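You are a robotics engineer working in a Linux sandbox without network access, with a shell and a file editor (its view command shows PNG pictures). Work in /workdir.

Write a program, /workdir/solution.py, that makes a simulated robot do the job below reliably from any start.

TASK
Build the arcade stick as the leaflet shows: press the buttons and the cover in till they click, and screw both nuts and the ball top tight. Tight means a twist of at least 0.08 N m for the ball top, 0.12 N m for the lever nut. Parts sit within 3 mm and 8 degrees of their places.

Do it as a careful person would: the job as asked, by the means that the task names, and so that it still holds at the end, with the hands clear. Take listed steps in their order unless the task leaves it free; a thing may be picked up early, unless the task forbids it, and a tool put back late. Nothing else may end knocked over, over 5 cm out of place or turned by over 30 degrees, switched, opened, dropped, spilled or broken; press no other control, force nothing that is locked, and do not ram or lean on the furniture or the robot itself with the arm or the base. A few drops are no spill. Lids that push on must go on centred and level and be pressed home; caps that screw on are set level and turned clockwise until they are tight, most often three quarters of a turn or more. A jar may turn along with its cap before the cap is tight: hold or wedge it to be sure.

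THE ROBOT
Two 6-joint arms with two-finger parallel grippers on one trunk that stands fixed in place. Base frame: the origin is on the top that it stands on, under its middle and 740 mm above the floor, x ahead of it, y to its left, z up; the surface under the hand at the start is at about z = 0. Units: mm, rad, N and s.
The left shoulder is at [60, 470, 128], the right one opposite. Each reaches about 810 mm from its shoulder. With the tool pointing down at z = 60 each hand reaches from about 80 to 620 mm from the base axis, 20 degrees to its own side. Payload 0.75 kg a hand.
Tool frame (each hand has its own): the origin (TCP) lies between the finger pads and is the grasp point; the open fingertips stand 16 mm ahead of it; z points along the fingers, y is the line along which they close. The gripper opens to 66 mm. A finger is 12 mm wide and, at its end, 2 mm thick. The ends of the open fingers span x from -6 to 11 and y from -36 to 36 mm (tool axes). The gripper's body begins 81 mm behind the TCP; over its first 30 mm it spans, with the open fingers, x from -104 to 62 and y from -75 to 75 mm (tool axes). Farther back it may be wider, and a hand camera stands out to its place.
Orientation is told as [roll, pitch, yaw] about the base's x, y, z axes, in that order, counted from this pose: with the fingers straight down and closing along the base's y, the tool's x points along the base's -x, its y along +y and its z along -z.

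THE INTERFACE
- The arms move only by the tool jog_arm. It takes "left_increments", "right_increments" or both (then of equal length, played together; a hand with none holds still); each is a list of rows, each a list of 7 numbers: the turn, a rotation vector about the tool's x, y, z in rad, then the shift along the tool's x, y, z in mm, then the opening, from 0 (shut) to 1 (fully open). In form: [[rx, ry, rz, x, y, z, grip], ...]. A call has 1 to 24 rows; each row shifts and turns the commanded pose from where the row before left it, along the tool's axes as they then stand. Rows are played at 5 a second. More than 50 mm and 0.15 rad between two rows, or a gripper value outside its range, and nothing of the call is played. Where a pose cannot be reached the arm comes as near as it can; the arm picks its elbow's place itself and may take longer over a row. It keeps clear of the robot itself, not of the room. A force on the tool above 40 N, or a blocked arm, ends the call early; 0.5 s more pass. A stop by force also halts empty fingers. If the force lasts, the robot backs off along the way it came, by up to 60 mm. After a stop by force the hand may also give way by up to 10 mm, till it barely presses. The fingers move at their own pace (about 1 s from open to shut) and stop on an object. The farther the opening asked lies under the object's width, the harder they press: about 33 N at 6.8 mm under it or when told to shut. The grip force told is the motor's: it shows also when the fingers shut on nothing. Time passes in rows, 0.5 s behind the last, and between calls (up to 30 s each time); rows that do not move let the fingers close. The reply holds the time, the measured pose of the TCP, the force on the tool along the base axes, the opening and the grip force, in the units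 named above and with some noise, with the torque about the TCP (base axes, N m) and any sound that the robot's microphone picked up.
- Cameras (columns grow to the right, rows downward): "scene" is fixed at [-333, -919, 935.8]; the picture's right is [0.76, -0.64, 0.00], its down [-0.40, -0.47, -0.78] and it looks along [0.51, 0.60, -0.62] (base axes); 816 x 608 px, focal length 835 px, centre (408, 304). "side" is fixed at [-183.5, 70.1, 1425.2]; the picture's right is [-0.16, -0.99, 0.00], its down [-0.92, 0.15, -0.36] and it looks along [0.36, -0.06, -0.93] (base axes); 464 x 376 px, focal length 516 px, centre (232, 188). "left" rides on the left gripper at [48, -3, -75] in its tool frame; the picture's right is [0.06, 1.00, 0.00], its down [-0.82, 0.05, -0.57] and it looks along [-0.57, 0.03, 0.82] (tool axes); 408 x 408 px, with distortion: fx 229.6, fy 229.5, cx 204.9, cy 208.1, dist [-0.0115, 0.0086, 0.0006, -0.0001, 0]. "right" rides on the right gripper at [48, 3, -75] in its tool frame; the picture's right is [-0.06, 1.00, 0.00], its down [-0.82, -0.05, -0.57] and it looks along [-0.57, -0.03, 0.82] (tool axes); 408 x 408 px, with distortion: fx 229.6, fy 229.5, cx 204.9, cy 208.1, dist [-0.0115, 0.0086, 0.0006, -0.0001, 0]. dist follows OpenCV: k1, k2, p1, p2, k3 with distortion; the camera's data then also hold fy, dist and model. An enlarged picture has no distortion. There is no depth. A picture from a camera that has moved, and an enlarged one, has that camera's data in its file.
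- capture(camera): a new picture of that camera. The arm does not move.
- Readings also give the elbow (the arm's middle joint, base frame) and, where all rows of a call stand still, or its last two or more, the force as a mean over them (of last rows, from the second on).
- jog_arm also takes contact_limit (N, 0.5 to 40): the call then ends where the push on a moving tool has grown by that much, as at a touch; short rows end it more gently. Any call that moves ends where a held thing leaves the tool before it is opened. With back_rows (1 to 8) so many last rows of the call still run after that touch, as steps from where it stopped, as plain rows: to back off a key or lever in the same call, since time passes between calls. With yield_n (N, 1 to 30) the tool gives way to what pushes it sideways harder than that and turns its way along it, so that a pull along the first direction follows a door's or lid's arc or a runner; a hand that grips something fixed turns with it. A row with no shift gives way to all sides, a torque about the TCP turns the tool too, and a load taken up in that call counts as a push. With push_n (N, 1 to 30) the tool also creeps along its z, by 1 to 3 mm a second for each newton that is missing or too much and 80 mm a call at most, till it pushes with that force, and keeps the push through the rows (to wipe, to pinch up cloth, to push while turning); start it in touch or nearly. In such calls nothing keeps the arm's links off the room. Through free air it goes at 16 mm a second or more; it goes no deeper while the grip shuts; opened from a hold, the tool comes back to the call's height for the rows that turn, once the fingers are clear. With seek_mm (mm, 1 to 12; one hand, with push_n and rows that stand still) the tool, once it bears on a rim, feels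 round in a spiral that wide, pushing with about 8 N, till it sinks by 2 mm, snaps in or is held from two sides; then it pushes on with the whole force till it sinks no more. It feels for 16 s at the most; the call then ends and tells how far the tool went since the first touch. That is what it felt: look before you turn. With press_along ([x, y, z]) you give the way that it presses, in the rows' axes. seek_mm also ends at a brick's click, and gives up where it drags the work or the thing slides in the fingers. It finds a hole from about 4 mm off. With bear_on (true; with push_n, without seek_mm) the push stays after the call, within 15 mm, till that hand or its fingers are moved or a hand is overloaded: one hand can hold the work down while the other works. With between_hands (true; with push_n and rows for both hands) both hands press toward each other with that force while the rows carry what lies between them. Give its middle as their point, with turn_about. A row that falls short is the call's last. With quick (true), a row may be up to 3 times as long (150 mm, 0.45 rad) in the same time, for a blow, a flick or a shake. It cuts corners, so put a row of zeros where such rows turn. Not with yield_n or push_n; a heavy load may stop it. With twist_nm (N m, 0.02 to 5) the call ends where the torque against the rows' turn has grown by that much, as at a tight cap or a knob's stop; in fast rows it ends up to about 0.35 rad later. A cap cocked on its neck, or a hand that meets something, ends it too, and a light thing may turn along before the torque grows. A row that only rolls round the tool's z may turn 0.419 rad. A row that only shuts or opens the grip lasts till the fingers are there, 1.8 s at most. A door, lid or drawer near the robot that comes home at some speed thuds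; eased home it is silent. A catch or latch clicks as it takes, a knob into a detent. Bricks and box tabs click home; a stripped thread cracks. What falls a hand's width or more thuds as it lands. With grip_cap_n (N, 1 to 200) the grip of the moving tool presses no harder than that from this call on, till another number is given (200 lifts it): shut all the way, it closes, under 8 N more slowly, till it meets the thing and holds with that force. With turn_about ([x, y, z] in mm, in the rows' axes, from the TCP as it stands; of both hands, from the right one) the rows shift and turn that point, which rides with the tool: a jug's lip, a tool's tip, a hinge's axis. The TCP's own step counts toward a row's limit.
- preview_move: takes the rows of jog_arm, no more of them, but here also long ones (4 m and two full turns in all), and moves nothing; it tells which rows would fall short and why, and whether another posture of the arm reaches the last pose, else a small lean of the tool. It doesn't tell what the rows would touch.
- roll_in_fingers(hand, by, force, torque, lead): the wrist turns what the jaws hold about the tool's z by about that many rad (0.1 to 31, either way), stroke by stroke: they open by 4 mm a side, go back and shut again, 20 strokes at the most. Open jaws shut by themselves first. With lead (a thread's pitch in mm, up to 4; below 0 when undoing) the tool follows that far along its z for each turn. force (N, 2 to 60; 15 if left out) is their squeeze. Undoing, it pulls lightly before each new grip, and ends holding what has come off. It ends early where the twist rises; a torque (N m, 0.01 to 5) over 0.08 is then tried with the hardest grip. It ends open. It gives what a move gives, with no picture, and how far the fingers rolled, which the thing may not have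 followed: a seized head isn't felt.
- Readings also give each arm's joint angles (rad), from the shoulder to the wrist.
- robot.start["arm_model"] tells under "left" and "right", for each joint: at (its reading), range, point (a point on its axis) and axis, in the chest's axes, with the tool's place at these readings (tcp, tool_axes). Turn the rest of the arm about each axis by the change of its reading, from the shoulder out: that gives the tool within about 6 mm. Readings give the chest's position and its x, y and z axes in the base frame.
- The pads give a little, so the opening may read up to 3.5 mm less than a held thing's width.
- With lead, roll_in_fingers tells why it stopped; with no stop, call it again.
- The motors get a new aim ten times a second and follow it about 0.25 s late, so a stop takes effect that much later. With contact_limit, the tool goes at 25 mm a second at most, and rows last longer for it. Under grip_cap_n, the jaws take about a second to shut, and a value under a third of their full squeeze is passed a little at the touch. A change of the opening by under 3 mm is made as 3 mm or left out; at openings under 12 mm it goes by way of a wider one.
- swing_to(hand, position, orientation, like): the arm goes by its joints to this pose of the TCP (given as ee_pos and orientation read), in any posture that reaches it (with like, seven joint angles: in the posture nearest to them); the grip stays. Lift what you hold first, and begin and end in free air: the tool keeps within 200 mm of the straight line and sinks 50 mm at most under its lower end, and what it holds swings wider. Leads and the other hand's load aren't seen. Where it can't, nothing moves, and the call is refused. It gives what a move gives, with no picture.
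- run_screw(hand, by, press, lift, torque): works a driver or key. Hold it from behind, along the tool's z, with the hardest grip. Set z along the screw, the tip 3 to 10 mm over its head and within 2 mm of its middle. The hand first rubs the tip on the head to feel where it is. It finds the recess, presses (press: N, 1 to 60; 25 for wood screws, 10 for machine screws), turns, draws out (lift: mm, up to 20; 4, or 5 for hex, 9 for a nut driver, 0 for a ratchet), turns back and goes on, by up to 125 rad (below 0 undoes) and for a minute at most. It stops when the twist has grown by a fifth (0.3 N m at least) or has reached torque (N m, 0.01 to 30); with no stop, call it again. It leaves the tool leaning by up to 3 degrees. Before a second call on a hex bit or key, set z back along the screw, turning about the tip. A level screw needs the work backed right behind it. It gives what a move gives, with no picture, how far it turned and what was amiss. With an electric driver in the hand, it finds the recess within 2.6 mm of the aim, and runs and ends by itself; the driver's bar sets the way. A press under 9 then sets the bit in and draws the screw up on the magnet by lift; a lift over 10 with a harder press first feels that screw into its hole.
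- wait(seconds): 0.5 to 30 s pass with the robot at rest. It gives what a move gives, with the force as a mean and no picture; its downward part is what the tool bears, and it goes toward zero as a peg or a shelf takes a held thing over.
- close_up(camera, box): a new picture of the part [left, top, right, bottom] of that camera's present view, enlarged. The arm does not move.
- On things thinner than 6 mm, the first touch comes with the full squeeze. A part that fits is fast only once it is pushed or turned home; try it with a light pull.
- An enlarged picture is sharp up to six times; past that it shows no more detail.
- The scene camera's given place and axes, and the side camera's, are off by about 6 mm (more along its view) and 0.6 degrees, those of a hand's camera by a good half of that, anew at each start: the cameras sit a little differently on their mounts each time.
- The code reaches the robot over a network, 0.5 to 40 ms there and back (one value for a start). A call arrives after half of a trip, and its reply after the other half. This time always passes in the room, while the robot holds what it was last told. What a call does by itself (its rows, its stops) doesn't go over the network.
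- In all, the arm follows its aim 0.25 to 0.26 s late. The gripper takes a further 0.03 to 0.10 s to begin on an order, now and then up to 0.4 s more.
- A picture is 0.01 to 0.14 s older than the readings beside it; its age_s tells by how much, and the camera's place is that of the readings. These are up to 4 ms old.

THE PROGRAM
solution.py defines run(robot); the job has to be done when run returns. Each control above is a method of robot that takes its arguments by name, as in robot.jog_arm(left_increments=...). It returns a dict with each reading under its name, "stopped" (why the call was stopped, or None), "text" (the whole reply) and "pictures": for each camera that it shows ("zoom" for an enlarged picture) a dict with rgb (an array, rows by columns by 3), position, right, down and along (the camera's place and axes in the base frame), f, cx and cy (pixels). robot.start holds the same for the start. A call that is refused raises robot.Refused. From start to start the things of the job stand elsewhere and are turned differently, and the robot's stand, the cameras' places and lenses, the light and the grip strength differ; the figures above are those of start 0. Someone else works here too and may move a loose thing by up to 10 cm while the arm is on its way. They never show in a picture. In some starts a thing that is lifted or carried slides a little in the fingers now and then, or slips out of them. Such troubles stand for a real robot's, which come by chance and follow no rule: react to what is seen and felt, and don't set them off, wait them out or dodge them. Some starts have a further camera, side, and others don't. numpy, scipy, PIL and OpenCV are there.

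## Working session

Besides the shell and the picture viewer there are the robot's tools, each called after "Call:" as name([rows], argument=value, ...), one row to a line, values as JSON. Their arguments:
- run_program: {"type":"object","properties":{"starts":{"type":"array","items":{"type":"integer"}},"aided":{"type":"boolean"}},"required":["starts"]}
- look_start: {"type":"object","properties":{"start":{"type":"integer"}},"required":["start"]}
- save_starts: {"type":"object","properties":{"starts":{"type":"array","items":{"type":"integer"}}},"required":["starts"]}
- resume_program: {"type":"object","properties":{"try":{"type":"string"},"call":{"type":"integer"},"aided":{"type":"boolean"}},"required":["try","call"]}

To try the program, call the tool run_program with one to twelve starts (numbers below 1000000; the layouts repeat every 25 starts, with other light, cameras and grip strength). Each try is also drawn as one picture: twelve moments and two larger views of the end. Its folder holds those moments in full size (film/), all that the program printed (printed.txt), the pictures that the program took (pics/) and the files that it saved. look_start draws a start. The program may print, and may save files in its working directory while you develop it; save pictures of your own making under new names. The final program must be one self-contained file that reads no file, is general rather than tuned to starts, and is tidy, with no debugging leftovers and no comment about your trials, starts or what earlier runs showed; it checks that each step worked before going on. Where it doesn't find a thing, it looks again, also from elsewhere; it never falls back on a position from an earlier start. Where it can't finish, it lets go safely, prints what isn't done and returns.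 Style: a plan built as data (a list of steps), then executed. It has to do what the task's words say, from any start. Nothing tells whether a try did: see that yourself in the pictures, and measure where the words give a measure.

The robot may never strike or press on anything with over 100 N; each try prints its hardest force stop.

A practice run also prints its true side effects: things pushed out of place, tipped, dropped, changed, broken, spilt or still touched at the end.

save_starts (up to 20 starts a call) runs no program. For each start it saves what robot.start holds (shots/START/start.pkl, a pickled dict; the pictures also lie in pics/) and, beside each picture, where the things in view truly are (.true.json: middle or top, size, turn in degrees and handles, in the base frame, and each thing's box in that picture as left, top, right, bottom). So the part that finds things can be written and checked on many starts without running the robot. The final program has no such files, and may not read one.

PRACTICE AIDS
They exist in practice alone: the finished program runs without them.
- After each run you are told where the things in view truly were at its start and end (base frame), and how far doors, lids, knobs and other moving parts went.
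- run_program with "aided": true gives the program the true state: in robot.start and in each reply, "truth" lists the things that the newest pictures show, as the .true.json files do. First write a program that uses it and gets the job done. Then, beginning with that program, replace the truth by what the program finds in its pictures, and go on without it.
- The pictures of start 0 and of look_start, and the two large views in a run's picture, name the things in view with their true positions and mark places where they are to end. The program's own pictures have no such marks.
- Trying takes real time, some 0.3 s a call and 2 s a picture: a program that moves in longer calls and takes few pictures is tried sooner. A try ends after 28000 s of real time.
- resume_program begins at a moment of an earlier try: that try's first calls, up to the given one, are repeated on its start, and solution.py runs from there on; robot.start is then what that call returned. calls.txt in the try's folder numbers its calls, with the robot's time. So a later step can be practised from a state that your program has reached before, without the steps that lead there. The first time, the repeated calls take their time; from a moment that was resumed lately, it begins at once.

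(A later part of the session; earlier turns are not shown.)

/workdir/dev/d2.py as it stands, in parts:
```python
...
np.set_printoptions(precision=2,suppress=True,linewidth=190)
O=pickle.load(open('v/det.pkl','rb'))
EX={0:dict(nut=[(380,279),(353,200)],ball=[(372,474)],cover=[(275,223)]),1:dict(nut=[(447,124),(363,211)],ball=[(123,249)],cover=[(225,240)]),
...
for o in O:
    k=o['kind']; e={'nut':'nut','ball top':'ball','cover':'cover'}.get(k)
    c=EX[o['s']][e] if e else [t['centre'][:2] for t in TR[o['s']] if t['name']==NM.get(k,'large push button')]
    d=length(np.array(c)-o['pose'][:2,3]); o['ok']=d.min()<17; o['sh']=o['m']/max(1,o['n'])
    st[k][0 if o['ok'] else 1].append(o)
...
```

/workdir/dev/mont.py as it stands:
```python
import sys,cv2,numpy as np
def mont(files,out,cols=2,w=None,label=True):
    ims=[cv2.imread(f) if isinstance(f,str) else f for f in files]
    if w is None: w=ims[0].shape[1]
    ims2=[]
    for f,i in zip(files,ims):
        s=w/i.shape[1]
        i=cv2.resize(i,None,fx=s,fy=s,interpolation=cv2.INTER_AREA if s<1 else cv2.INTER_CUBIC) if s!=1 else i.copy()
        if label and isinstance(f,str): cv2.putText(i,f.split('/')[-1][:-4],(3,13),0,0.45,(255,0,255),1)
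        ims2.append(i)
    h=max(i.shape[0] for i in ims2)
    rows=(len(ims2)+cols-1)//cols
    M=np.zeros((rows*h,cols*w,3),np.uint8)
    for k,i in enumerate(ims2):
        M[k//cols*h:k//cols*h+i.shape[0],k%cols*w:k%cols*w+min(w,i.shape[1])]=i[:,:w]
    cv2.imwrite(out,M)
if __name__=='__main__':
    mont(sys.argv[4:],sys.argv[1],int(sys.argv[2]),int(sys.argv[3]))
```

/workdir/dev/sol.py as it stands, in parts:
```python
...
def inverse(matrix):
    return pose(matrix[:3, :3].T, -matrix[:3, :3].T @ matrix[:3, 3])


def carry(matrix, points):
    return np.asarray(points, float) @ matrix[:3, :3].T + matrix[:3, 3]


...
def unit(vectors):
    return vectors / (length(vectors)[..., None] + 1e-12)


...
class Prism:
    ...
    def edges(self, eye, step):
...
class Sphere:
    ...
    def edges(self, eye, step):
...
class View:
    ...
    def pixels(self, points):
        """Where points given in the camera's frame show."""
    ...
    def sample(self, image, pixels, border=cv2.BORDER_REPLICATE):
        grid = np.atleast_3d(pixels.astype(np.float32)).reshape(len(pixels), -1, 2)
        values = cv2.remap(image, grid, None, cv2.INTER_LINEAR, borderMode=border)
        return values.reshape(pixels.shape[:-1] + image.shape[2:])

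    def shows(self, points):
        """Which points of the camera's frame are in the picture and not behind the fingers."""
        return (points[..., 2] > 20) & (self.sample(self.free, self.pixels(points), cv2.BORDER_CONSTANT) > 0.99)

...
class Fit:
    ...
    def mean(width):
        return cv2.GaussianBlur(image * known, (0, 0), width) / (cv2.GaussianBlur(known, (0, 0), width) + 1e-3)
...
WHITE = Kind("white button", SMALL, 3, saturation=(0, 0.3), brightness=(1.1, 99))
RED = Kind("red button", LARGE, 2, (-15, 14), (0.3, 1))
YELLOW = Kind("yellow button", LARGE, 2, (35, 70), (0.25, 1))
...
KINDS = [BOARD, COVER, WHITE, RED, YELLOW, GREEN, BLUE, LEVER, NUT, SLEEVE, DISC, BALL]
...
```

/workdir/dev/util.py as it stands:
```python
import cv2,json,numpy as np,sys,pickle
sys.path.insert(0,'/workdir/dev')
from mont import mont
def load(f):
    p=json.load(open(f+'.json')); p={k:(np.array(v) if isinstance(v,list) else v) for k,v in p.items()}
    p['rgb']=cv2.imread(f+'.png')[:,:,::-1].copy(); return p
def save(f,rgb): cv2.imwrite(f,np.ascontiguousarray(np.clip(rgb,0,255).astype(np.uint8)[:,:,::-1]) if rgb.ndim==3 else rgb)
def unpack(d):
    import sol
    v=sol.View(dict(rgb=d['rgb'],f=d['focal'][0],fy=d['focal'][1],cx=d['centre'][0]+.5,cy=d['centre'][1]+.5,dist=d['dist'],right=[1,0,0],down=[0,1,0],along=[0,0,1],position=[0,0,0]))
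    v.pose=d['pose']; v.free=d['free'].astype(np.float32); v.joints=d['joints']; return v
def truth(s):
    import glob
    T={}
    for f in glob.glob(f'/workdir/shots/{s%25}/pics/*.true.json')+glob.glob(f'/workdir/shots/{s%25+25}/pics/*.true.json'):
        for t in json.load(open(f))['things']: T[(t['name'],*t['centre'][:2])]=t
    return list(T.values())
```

```bash
cd /workdir && cat > dev/d3.py <<'EOF'
from util import *
from sol import *
O=pickle.load(open('v/det.pkl','rb')); K={k.name:k for k in KINDS}; cur=None; ims=[]; cnt={}
for o in O:
    if cur!=o['s']: cur=o['s']; V=[unpack(d) for d in pickle.load(open(f'runs/010_start{cur}/survey.pkl','rb'))['views']]
    v=V[o['i']]; seen=o['seen']; form=K[o['kind']].form
    rows=form.edges(inverse(seen)[:3,3],1.5); rows=rows[v.shows(carry(seen,rows[:,:3]))]
    if len(rows)<6: o['a']=0; continue
    px=v.pixels(carry(seen,rows[:,:3])); t=unit(v.pixels(carry(seen,rows[:,:3]+.1*rows[:,3:6]))-px); n=np.c_[-t[:,1],t[:,0]]
    g=lambda d:((v.sample(v.tones,px+.5*d)-v.sample(v.tones,px-.5*d))**2).sum(1)
    gn,gt=g(n),g(t); o['a']=((gn-gt)/(gn+gt+.03**2)).mean()
    if o['s'] in(0,13) and o['sc']>.75 and o['k']>.9 and cnt.setdefault((o['s'],o['kind']),0)<(3 if o['kind'] in('ball top','red button') else 1):
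        cnt[o['s'],o['kind']]+=1; c=v.pixels(carry(seen,[0,0,form.height/2])); r=int(form.radius*o['k']*1.3+10); s=240/(2*r)
        im=cv2.warpAffine(v.rgb[:,:,::-1],np.array([[s,0,120-s*c[0]],[0,s,120-s*c[1]]]),(240,240),flags=cv2.INTER_CUBIC)
        for p in (px-c)*s+120: cv2.circle(im,(int(p[0]+.5),int(p[1]+.5)),1,(255,0,255),-1)
        cv2.putText(im,f"{o['kind']} {o['m']/o['n']:.2f} {o['a']:.2f}",(2,12),0,.45,(255,255,255)); ims.append(im)
mont(ims,'v/a.png',8)
pickle.dump(O,open('v/det.pkl','wb'))
EOF
python3 dev/d3.py; sed -i "s/o\['sh'\]=o\['m'\]\/max(1,o\['n'\])/o['sh']=o['a']/; /hsv/d" dev/d2.py; python3 dev/d2.py
```

```text
cover 28 50 true share [0.9  0.91 0.97] sc [0.5  0.55 0.96] best per thing [0.97 0.97 0.97 0.97 0.98] 8
    false 2 [(5, 7, np.float32(0.57), 0.53, 221, 261), (13, 5, np.float32(0.54), 0.46, 208, 186)]
white button 82 75 true share [0.34 0.64 0.76] sc [0.47 0.76 0.96] best per thing [0.72 0.74 0.75 0.75 0.76] 24
    false 24 [(17, 15, np.float32(0.63), 0.78, 406, 91), (1, 15, np.float32(0.63), 0.78, 295, 233), (7, 15, np.float32(0.61), 0.74, 303, 230), (13, 15, np.float32(0.6), 0.72, 286, 216), (17, 21, np.float32(0.58), 0.49, 407, 82), (13, 6, np.float32(0.51), 0.57, 287, 218)]
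blue button 61 12 true share [0.47 0.76 0.84] sc [0.47 0.62 0.92] best per thing [0.81 0.84 0.85 0.85 0.85] 16
    false 1 [(10, 6, np.float32(0.53), 0.53, 410, -88)]
red button 64 80 true share [0.58 0.72 0.85] sc [0.52 0.82 0.98] best per thing [0.83 0.84 0.85 0.86 0.87] 16
    false 36 [(0, 12, np.float32(0.88), 0.99, 367, 464), (13, 11, np.float32(0.86), 0.51, 569, 334), (7, 12, np.float32(0.86), 0.99, 373, 462), (13, 12, np.float32(0.78), 0.97, 569, 334), (5, 3, np.float32(0.78), 0.98, 154, 324), (10, 3, np.float32(0.77), 0.95, 35, 260)]
lever unit 22 148 true share [0.63 0.66 0.79] sc [0.45 0.49 0.86] best per thing [0.74 0.8  0.8  0.81 0.81] 8
    false 64 [(7, 6, np.float32(0.47), 0.5, 296, 229), (1, 15, np.float32(0.47), 0.52, 287, 208), (7, 15, np.float32(0.44), 0.52, 295, 204), (13, 15, np.float32(0.43), 0.49, 278, 215), (13, 6, np.float32(0.43), 0.52, 279, 212), (5, 6, np.float32(0.43), 0.54, 285, 213)]
nut 53 174 true share [0.54 0.81 0.91] sc [0.47 0.7  0.96] best per thing [0.91 0.91 0.92 0.92 0.92] 16
    false 82 [(0, 27, np.float32(0.7), 0.76, 449, -487), (13, 0, np.float32(0.69), 0.77, 407, -82), (7, 21, np.float32(0.63), 0.72, 142, -326), (5, 27, np.float32(0.63), 0.63, 353, -377), (1, 29, np.float32(0.62), 0.48, 384, -398), (2, 27, np.float32(0.62), 0.65, 373, -438)]
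sleeve 54 359 true share [0.22 0.3  0.82] sc [0.45 0.57 0.76] best per thing [0.35 0.92 0.92 0.93 0.93] 9
    false 37 [(2, 12, np.float32(0.56), 0.52, 198, 339), (1, 6, np.float32(0.48), 0.49, 212, 276), (13, 15, np.float32(0.47), 0.63, 386, 54), (7, 23, np.float32(0.44), 0.79, 283, -319), (2, 6, np.float32(0.43), 0.48, 196, 336), (13, 16, np.float32(0.43), 0.5, 388, 58)]
dust disc 30 129 true share [0.68 0.75 0.83] sc [0.57 0.7  0.95] best per thing [0.82 0.84 0.84 0.85 0.85] 8
    false 42 [(13, 6, np.float32(0.64), 0.45, 348, 194), (1, 15, np.float32(0.62), 0.52, 357, 219), (13, 15, np.float32(0.6), 0.65, 138, 207), (5, 15, np.float32(0.58), 0.53, 355, 205), (7, 6, np.float32(0.58), 0.51, 421, 109), (7, 15, np.float32(0.57), 0.5, 366, 217)]
ball top 35 90 true share [0.74 0.97 0.99] sc [0.48 0.57 0.98] best per thing [0.98 0.98 0.99 0.99 0.99] 8
    false 64 [(1, 23, np.float32(0.99), 0.99, 274, -312), (10, 23, np.float32(0.99), 0.99, 281, -254), (10, 29, np.float32(0.99), 0.99, 402, -323), (10, 21, np.float32(0.99), 0.99, 402, -323), (10, 27, np.float32(0.99), 0.99, 402, -323), (1, 28, np.float32(0.99), 0.99, 273, -311)]
yellow button 48 29 true share [0.6  0.78 0.86] sc [0.54 0.9  0.96] best per thing [0.82 0.85 0.87 0.88 0.88] 16
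    false 28 [(13, 6, np.float32(0.6), 0.59, 350, 201), (13, 15, np.float32(0.6), 0.67, 145, 190), (0, 6, np.float32(0.59), 0.56, 351, 208), (5, 15, np.float32(0.58), 0.63, 350, 189), (5, 6, np.float32(0.58), 0.53, 357, 203), (1, 15, np.float32(0.58), 0.59, 433, 115)]
encoder board 29 11 true share [0.48 0.58 0.81] sc [0.49 0.53 0.75] best per thing [0.83 0.84 0.85 0.85 0.87] 8
    false 10 [(2, 0, np.float32(0.43), 0.51, 216, -189), (7, 21, np.float32(0.37), 0.47, 307, -185), (10, 0, np.float32(0.36), 0.45, 402, -113), (0, 21, np.float32(0.35), 0.49, 432, -179), (7, 23, np.float32(0.3), 0.46, 214, -184), (13, 27, np.float32(0.3), 0.52, 420, -385)]
green button 56 21 true share [0.51 0.69 0.87] sc [0.45 0.59 0.95] best per thing [0.86 0.87 0.87 0.87 0.88] 16
    false 13 [(1, 15, np.float32(0.46), 0.57, 293, 237), (10, 12, np.float32(0.42), 0.55, 318, 544), (17, 15, np.float32(0.41), 0.59, 404, 98), (2, 9, np.float32(0.39), 0.52, 537, 342), (2, 12, np.float32(0.39), 0.52, 532, 343), (17, 6, np.float32(0.37), 0.53, 409, 95)]
```

View /workdir/v/a.png

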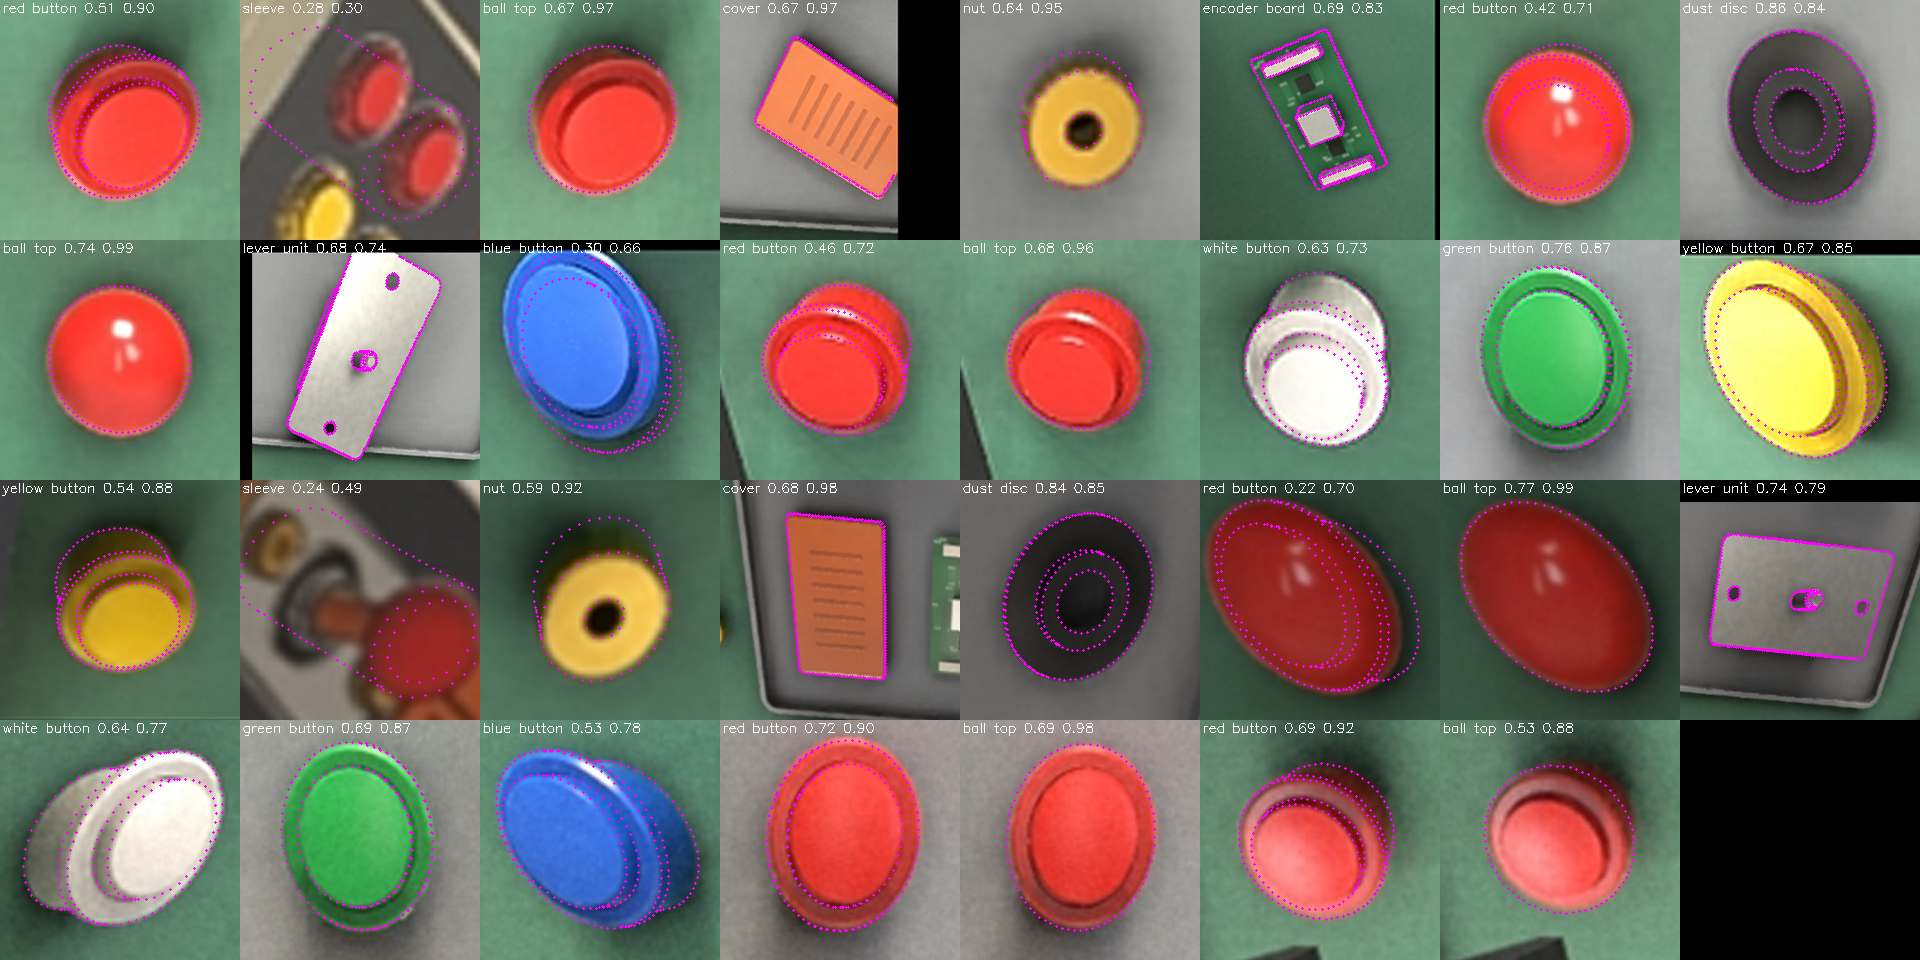

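```bash
cd /workdir && wc -l src/* dev/*.py && cat dev/build.sh
```

```text
   182 src/a_geometry.py
   179 src/b_vision.py
   155 src/c_parts.py
   303 src/d_hand.py
    55 src/e_bench.py
    20 dev/a1.py
    39 dev/a2.py
    38 dev/a3.py
    21 dev/a4.py
    20 dev/d1.py
    22 dev/d2.py
    18 dev/d3.py
    24 dev/e1.py
    37 dev/e2.py
    22 dev/e3.py
    49 dev/f1.py
    60 dev/g1.py
    70 dev/kin0.py
    39 dev/m1.py
    19 dev/m2.py
    18 dev/mont.py
   874 dev/sol.py
    11 dev/t1.py
    32 dev/t2.py
    14 dev/t3.py
    13 dev/t4.py
    12 dev/t5.py
    12 dev/t6.py
    16 dev/t7.py
    17 dev/util.py
    99 dev/vis0.py
    16 dev/x1.py
    42 dev/x2.py
    21 dev/x3.py
  2569 total
#!/bin/bash
# usage: dev/build.sh [extra files appended]
cd /workdir; cat src/*.py "$@" > solution.py; cat src/*.py > dev/sol.py; python3 -m py_compile solution.py && wc -l solution.py
```

```bash
cd /workdir && cat src/a_geometry.py src/b_vision.py
```

```text
"""Builds the arcade stick of the leaflet with two arms and their hand cameras.

Each arm first calibrates itself against the case.  Every part is then found, picked, measured
in the fingers, brought to its place on the case as the camera sees it, seated and checked.
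Units are mm, rad, N and s; a pose is a 4 x 4 matrix.
"""
from dataclasses import dataclass, field

import cv2
import numpy as np
from scipy.optimize import least_squares
from scipy.spatial.transform import Rotation

DEG = np.pi / 180
DOWN = np.diag([-1.0, 1.0, -1.0])
UP = np.array([0.0, 0.0, 1.0])


class Trouble(Exception):
    """A step did not work out."""


# ---------------------------------------------------------------- poses

def turn(vector):
    return cv2.Rodrigues(np.array(vector, float))[0]


def turn_of(matrix):
    return Rotation.from_matrix(matrix[:3, :3]).as_rotvec()


def pose(rotation, position):
    matrix = np.eye(4)
    matrix[:3, :3], matrix[:3, 3] = rotation, position
    return matrix


def shift(x, y, z):
    return pose(np.eye(3), (x, y, z))


def level(x, y, z, yaw=0.0):
    return pose(turn(UP * yaw), (x, y, z))


def twist(step):
    """The pose of a shift (first three numbers) and a rotation vector (last three)."""
    return pose(turn(step[3:]), step[:3])


def twist_of(matrix):
    return np.r_[matrix[:3, 3], turn_of(matrix)]


def inverse(matrix):
    return pose(matrix[:3, :3].T, -matrix[:3, :3].T @ matrix[:3, 3])


def carry(matrix, points):
    return np.asarray(points, float) @ matrix[:3, :3].T + matrix[:3, 3]


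def from_axes(axes, position):
    left, _, right = np.linalg.svd(np.array(axes, float).T)
    return pose(left @ right, position)


def tool_pose(position, yaw, pitch=0.0):
    """Fingers down; the camera looks along yaw, and a positive pitch leans the fingers that way."""
    return pose(turn(UP * yaw) @ turn((0, -pitch, 0)) @ DOWN, position)


def yaw_of(matrix):
    return np.arctan2(-matrix[0, 1], matrix[1, 1])


def tilt_of(matrix):
    return np.arccos(min(1.0, abs(matrix[2, 2])))


def wrap(angle, period=2 * np.pi):
    return (angle + period / 2) % period - period / 2


def length(vectors):
    return np.linalg.norm(vectors, axis=-1)


def unit(vectors):
    return vectors / (length(vectors)[..., None] + 1e-12)


# ---------------------------------------------------------------- shapes

@dataclass
class Prism:
    """An upright box with rounded corners; a cylinder where the rounding takes the whole width."""
    wide: float
    deep: float
    low: float
    high: float
    rounding: float = 0.0
    x: float = 0.0
    y: float = 0.0

    def distance(self, points):
        dx = np.abs(points[..., 0] - self.x) - self.wide / 2 + self.rounding
        dy = np.abs(points[..., 1] - self.y) - self.deep / 2 + self.rounding
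        side = np.hypot(np.maximum(dx, 0), np.maximum(dy, 0)) + np.minimum(np.maximum(dx, dy), 0) - self.rounding
        cap = np.maximum(self.low - points[..., 2], points[..., 2] - self.high)
        return np.hypot(np.maximum(side, 0), np.maximum(cap, 0)) + np.minimum(np.maximum(side, cap), 0)

    def rim(self, z, step):
        """Rows of point and tangent round the prism at a height, counterclockwise."""
        a, b, r = self.wide / 2 - self.rounding, self.deep / 2 - self.rounding, self.rounding
        rows = []
        for k, (x, y) in enumerate(((a, b), (-a, b), (-a, -b), (a, -b))):
            t = (k + spread(r * np.pi / 2, step)) * np.pi / 2
            rows.append(np.c_[x + r * np.cos(t), y + r * np.sin(t), 0 * t, -np.sin(t), np.cos(t), 0 * t])
            out = np.array([-np.sin(k * np.pi / 2), np.cos(k * np.pi / 2), 0]) * r
            end = (-x, y, 0) if k % 2 == 0 else (x, -y, 0)
            rows.append(stroke(out + (x, y, 0), out + end, step))
        return np.vstack(rows) + (self.x, self.y, z, 0, 0, 0)

    def edges(self, eye, step):
        rows = [self.rim(self.high, step)]
        if self.high > self.low:
            rows.append(self.rim(self.low, step))
            fine = self.rim(0.0, 0.25)
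            facing = np.cross(fine[:, 3:], UP) @ eye > (np.cross(fine[:, 3:], UP) * fine[:, :3]).sum(1)
            for x, y in fine[facing != np.roll(facing, 1), :2]:
                rows.append(stroke((x, y, self.low), (x, y, self.high), step))
        return np.vstack(rows)


@dataclass
class Sphere:
    radius: float
    z: float

    @property
    def high(self):
        return self.z + self.radius

    def distance(self, points):
        return length(points - UP * self.z) - self.radius

    def edges(self, eye, step):
        sight = eye - UP * self.z
        ratio = self.radius / length(sight)
        across = unit(np.cross(sight, (0.1, 1.0, 0.2)))
        over = unit(np.cross(sight, across))
        t = 2 * np.pi * spread(2 * np.pi * self.radius, step)[:, None]
        ring = self.radius * np.sqrt(1 - ratio ** 2) * (np.cos(t) * across + np.sin(t) * over)
        return np.c_[UP * self.z + sight * ratio ** 2 + ring, np.cos(t) * over - np.sin(t) * across]


def cylinder(diameter, low, high, x=0.0, y=0.0):
    return Prism(diameter, diameter, low, high, diameter / 2, x, y)


def spread(size, step):
    count = int(size / step + 0.5)
    return (np.arange(count) + 0.5) / max(count, 1)


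def stroke(start, end, step):
    start, end = np.array(start, float), np.array(end, float)
    t = spread(length(end - start), step)[:, None]
    return np.c_[start + t * (end - start), 0 * t + unit(end - start)]


def distance_to(solids, points):
    return np.min([solid.distance(points) for solid in solids], axis=0)


def hidden(solids, eye, points):
    """Which points lie behind or in the solids, as seen from the eye."""
    along = np.r_[np.arange(0.0, 12, 0.75), np.arange(12.0, 70, 2)]
    rays = points[:, None] + along[:, None] * unit(eye - points)[:, None]
    return distance_to(solids, rays).min(1) < -0.15


# ---------------------------------------------------------------- pictures

class View:
    """A picture, its lens, and the pose of its camera."""

    def __init__(self, picture):
        self.rgb = picture["rgb"]
        self.focal = np.array([picture["f"], picture.get("fy", picture["f"])])
        self.centre = np.array([picture["cx"], picture["cy"]]) - 0.5
        self.dist = np.array(picture.get("dist", np.zeros(5)), float)
        self.told = from_axes([picture["right"], picture["down"], picture["along"]], picture["position"])
        self.pose = self.told
        self.joints = None
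        self.free = np.ones(self.rgb.shape[:2], np.float32)
        logs = np.log(cv2.GaussianBlur(self.rgb.astype(np.float32), (0, 0), 0.6) + 20)
        red, green, blue = cv2.split(logs)
        self.tones = np.dstack([(red + green + blue) / 3, 2 * (red - blue), 2 * green - red - blue])

    def pixels(self, points):
        """Where points given in the camera's frame show."""
        flat = points[..., :2] / np.maximum(points[..., 2:], 1)
        x, y = flat[..., :1], flat[..., 1:]
        r2 = np.minimum(x * x + y * y, 3)
        k1, k2, p1, p2, k3 = self.dist
        skew = np.concatenate([2 * p1 * x * y + p2 * (r2 + 2 * x * x), p1 * (r2 + 2 * y * y) + 2 * p2 * x * y], -1)
        return (flat * (1 + r2 * (k1 + r2 * (k2 + r2 * k3))) + skew) * self.focal + self.centre

    def sample(self, image, pixels, border=cv2.BORDER_REPLICATE):
        grid = np.atleast_3d(pixels.astype(np.float32)).reshape(len(pixels), -1, 2)
        values = cv2.remap(image, grid, None, cv2.INTER_LINEAR, borderMode=border)
        return values.reshape(pixels.shape[:-1] + image.shape[2:])

    def shows(self, points):
        """Which points of the camera's frame are in the picture and not behind the fingers."""
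        return (points[..., 2] > 20) & (self.sample(self.free, self.pixels(points), cv2.BORDER_CONSTANT) > 0.99)

    def cover(self, polygon, margin):
        corners = np.round(np.clip(self.pixels(polygon), -4000, 4000)).astype(np.int32)
        cv2.fillPoly(self.free, [corners], 0)
        cv2.polylines(self.free, [corners], True, 0, max(1, int(2 * margin)))


@dataclass
class Fit:
    """A model's pose in the camera's frame, with how well its edges were found."""
    seen: np.ndarray
    weight: np.ndarray
    matched: int
    tried: int

    @property
    def share(self):
        return self.matched / max(self.tried, 1)


def find_edges(view, pixels, normals, contrast, reach):
    """The likeliest edge along each normal: its offset and how far it is to be trusted."""
    offsets = np.arange(-int(4 * reach) - 3, int(4 * reach) + 4) * 0.5
    tones = view.sample(view.tones, pixels[:, None] + offsets[:, None] * normals[:, None])
    change, offsets = tones[:, 2:] - tones[:, :-2], offsets[1:-1]
    strength = np.where(contrast.any(1)[:, None], np.maximum((change * contrast[:, None]).sum(2), 0), length(change))
    peak = (strength[:, 1:-1] >= strength[:, :-2]) & (strength[:, 1:-1] > strength[:, 2:])
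    score = (np.minimum(strength, 0.25 + 0.1 * strength) * np.exp(-0.5 * (offsets / reach) ** 2))[:, 1:-1] * peak
    row, best = np.arange(len(pixels)), score.argmax(1)
    before, top, after = (strength[row, best + k] for k in range(3))
    fine = 0.25 * np.clip((before - after) / (before - 2 * top + after - 1e-9), -1, 1)
    return offsets[best + 1] + fine, peak[row, best] * np.clip((top - 0.02) / 0.1, 0, 1)


def fit_edges(view, edges, prior, sigma, reaches, start=None):
    """Moves a model onto the picture's edges.

    edges(seen) gives rows of point, tangent and expected contrast in the model's frame; prior is the
    expected pose in the camera's frame, sigma its spread, and reaches are the search widths in pixels.
    """
    seen = prior if start is None else start
    stiffness = np.diag(1 / np.array(sigma, float) ** 2)
    rows = None
    for stage, reach in enumerate(reaches):
        if stage % 2 == 0:
            rows = edges(seen)
        if len(rows) < 6:
            return Fit(seen, np.zeros((6, 6)), 0, len(rows))
        points = rows[:, :3]
        pixels = view.pixels(carry(seen, points))
        along = unit(view.pixels(carry(seen, points + 0.1 * rows[:, 3:6])) - pixels)
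        normals = np.c_[-along[:, 1], along[:, 0]]
        offsets, trust = find_edges(view, pixels, normals, rows[:, 6:], reach)
        goals = pixels + offsets[:, None] * normals
        for _ in range(3):
            spots = carry(seen, points)
            miss = ((view.pixels(spots) - goals) * normals).sum(1)
            pull = normals * view.focal / spots[:, 2:]
            pull = np.c_[pull, -(pull * spots[:, :2]).sum(1) / spots[:, 2]] @ seen[:3, :3]
            slope = np.c_[pull, np.cross(points, pull)]
            share = trust / (1 + (3 * miss / reach) ** 2) ** 2 / max(1, reach / 2) ** 2
            weight = slope.T @ (slope * share[:, None])
            gradient = slope.T @ (share * miss) + stiffness @ twist_of(inverse(prior) @ seen)
            seen = seen @ twist(-np.linalg.solve(weight + stiffness, gradient))
    return Fit(seen, weight, int(((trust > 0.15) & (np.abs(miss) < reaches[-1] / 2)).sum()), len(rows))


def with_contrast(rows, contrast=(0.0, 0.0, 0.0)):
    return np.c_[rows, np.tile(contrast, (len(rows), 1))]


def flatten(view, seen, xs, ys):
    """The picture laid onto the plane z = 0 of a frame: its pixels, and where it is seen."""
    x, y = np.meshgrid(xs, ys)
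    points = carry(seen, np.dstack([x, y, 0 * x]))
    return view.pixels(points), (view.shows(points) & (length(points) < 620)).astype(np.float32)


# ---------------------------------------------------------------- the case

CASE_HEIGHT = 50.0
LARGE_HOLES = [(-6, -17), (-6, -58), (35, -5), (35, -46), (76, -5), (76, -46), (117, -12), (117, -53)]
SMALL_HOLES = [(35, 62), (76, 62), (117, 62)]
BOARD_POCKET = Prism(76, 44, 0, 0, 0.01, -82, 62)
LEVER_POCKET = Prism(58, 58, 0, 0, 0.01, -92, -26)
STUDS = [(-92, 14), (-92, -66)]
CASE_BODY = Prism(300, 190, -CASE_HEIGHT, 0, 12)
OPENINGS = ([cylinder(30.4, 0, 0, *hole) for hole in LARGE_HOLES]
            + [cylinder(24.4, 0, 0, *hole) for hole in SMALL_HOLES] + [BOARD_POCKET, LEVER_POCKET])
STRIPE = [(150, 43.7), (-24.5, 43.7), (-42.8, 19), (-42.8, -58), (-60.5, -74), (-150, -74),
          (-150, -83), (-59.5, -83), (-40.5, -65), (-40.5, 18), (-23.5, 34.8), (150, 34.8)]
LIGHTER, DARKER, LESS_ORANGE = (1.0, 0.0, 0.0), (-1.0, 0.0, 0.0), (-0.4, -0.9, 0.0)
STRIPE_EDGES = [((148, 43.7), (-22, 43.7), DARKER), ((-22, 34.8), (148, 34.8), LESS_ORANGE),
                ((-61, -74), (-148, -74), DARKER), ((-148, -82.9), (-61, -82.9), LESS_ORANGE),
                ((-40.5, -56), (-40.5, 17), DARKER), ((-42.8, 17), (-42.8, -56), DARKER)]
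CASE_EDGES = np.vstack([with_contrast(shape.rim(0, 2.5)) for shape in OPENINGS + [CASE_BODY]]
                       + [with_contrast(stroke((*a, 0), (*b, 0), 2.5), tone) for a, b, tone in STRIPE_EDGES])


def band_pass(image, known):
    def mean(width):
        return cv2.GaussianBlur(image * known, (0, 0), width) / (cv2.GaussianBlur(known, (0, 0), width) + 1e-3)
    return (mean(1) - mean(6)) * known


def case_pattern():
    """How warm the colours of the case's top are, in cells of 2 mm."""
    x, y = np.meshgrid(np.arange(-149.5, 150), np.arange(-94.5, 95))
    warmth = (distance_to(OPENINGS, np.dstack([x, y, 0 * x])) <= 0).astype(np.float32)
    cv2.fillPoly(warmth, [np.round(np.array(STRIPE) + (149.5, 94.5)).astype(np.int32)], 3)
    warmth = cv2.resize(warmth, None, fx=0.5, fy=0.5, interpolation=cv2.INTER_AREA)
    return band_pass(warmth, np.ones_like(warmth))


def search_case(view, seen, reach, yaws):
    """Rough poses of the case near an expected one, the best match first."""
    pattern = case_pattern()
    found = []
    for yaw in yaws:
        for scale in (-0.06, 0.0, 0.06):
            trial = seen @ level(0, 0, scale * inverse(seen)[2, 3], yaw)
            pixels, known = flatten(view, trial, np.arange(-149.0 - reach, 150 + reach, 2),
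                                    np.arange(-94.0 - reach, 95 + reach, 2))
            warmth = np.clip(band_pass(view.sample(view.tones, pixels)[..., 1], known), -0.5, 0.5)
            energy = ((cv2.matchTemplate(warmth ** 2, np.ones_like(pattern), cv2.TM_CCORR) + 5)
                      * (cv2.matchTemplate(known, pattern ** 2, cv2.TM_CCORR) + 50))
            _, score, _, (i, j) = cv2.minMaxLoc(cv2.matchTemplate(warmth, pattern, cv2.TM_CCORR) / np.sqrt(energy))
            found.append((score, trial @ shift(2 * i - reach, 2 * j - reach, 0)))
    return [trial for _, trial in sorted(found, key=lambda entry: -entry[0])]


def case_edges(view, covers=()):
    """The edges of the case that show; covers are pairs of a pose on the case and solids."""
    def edges(seen):
        rows = CASE_EDGES[view.shows(carry(seen, CASE_EDGES[:, :3]))]
        for place, solids in covers:
            into = inverse(place)
            points = carry(into, rows[:, :3])
            near = np.flatnonzero(distance_to(solids, points) < 70)
            rows = np.delete(rows, near[hidden(solids, (into @ inverse(seen))[:3, 3], points[near])], 0)
        return rows
    return edges
```

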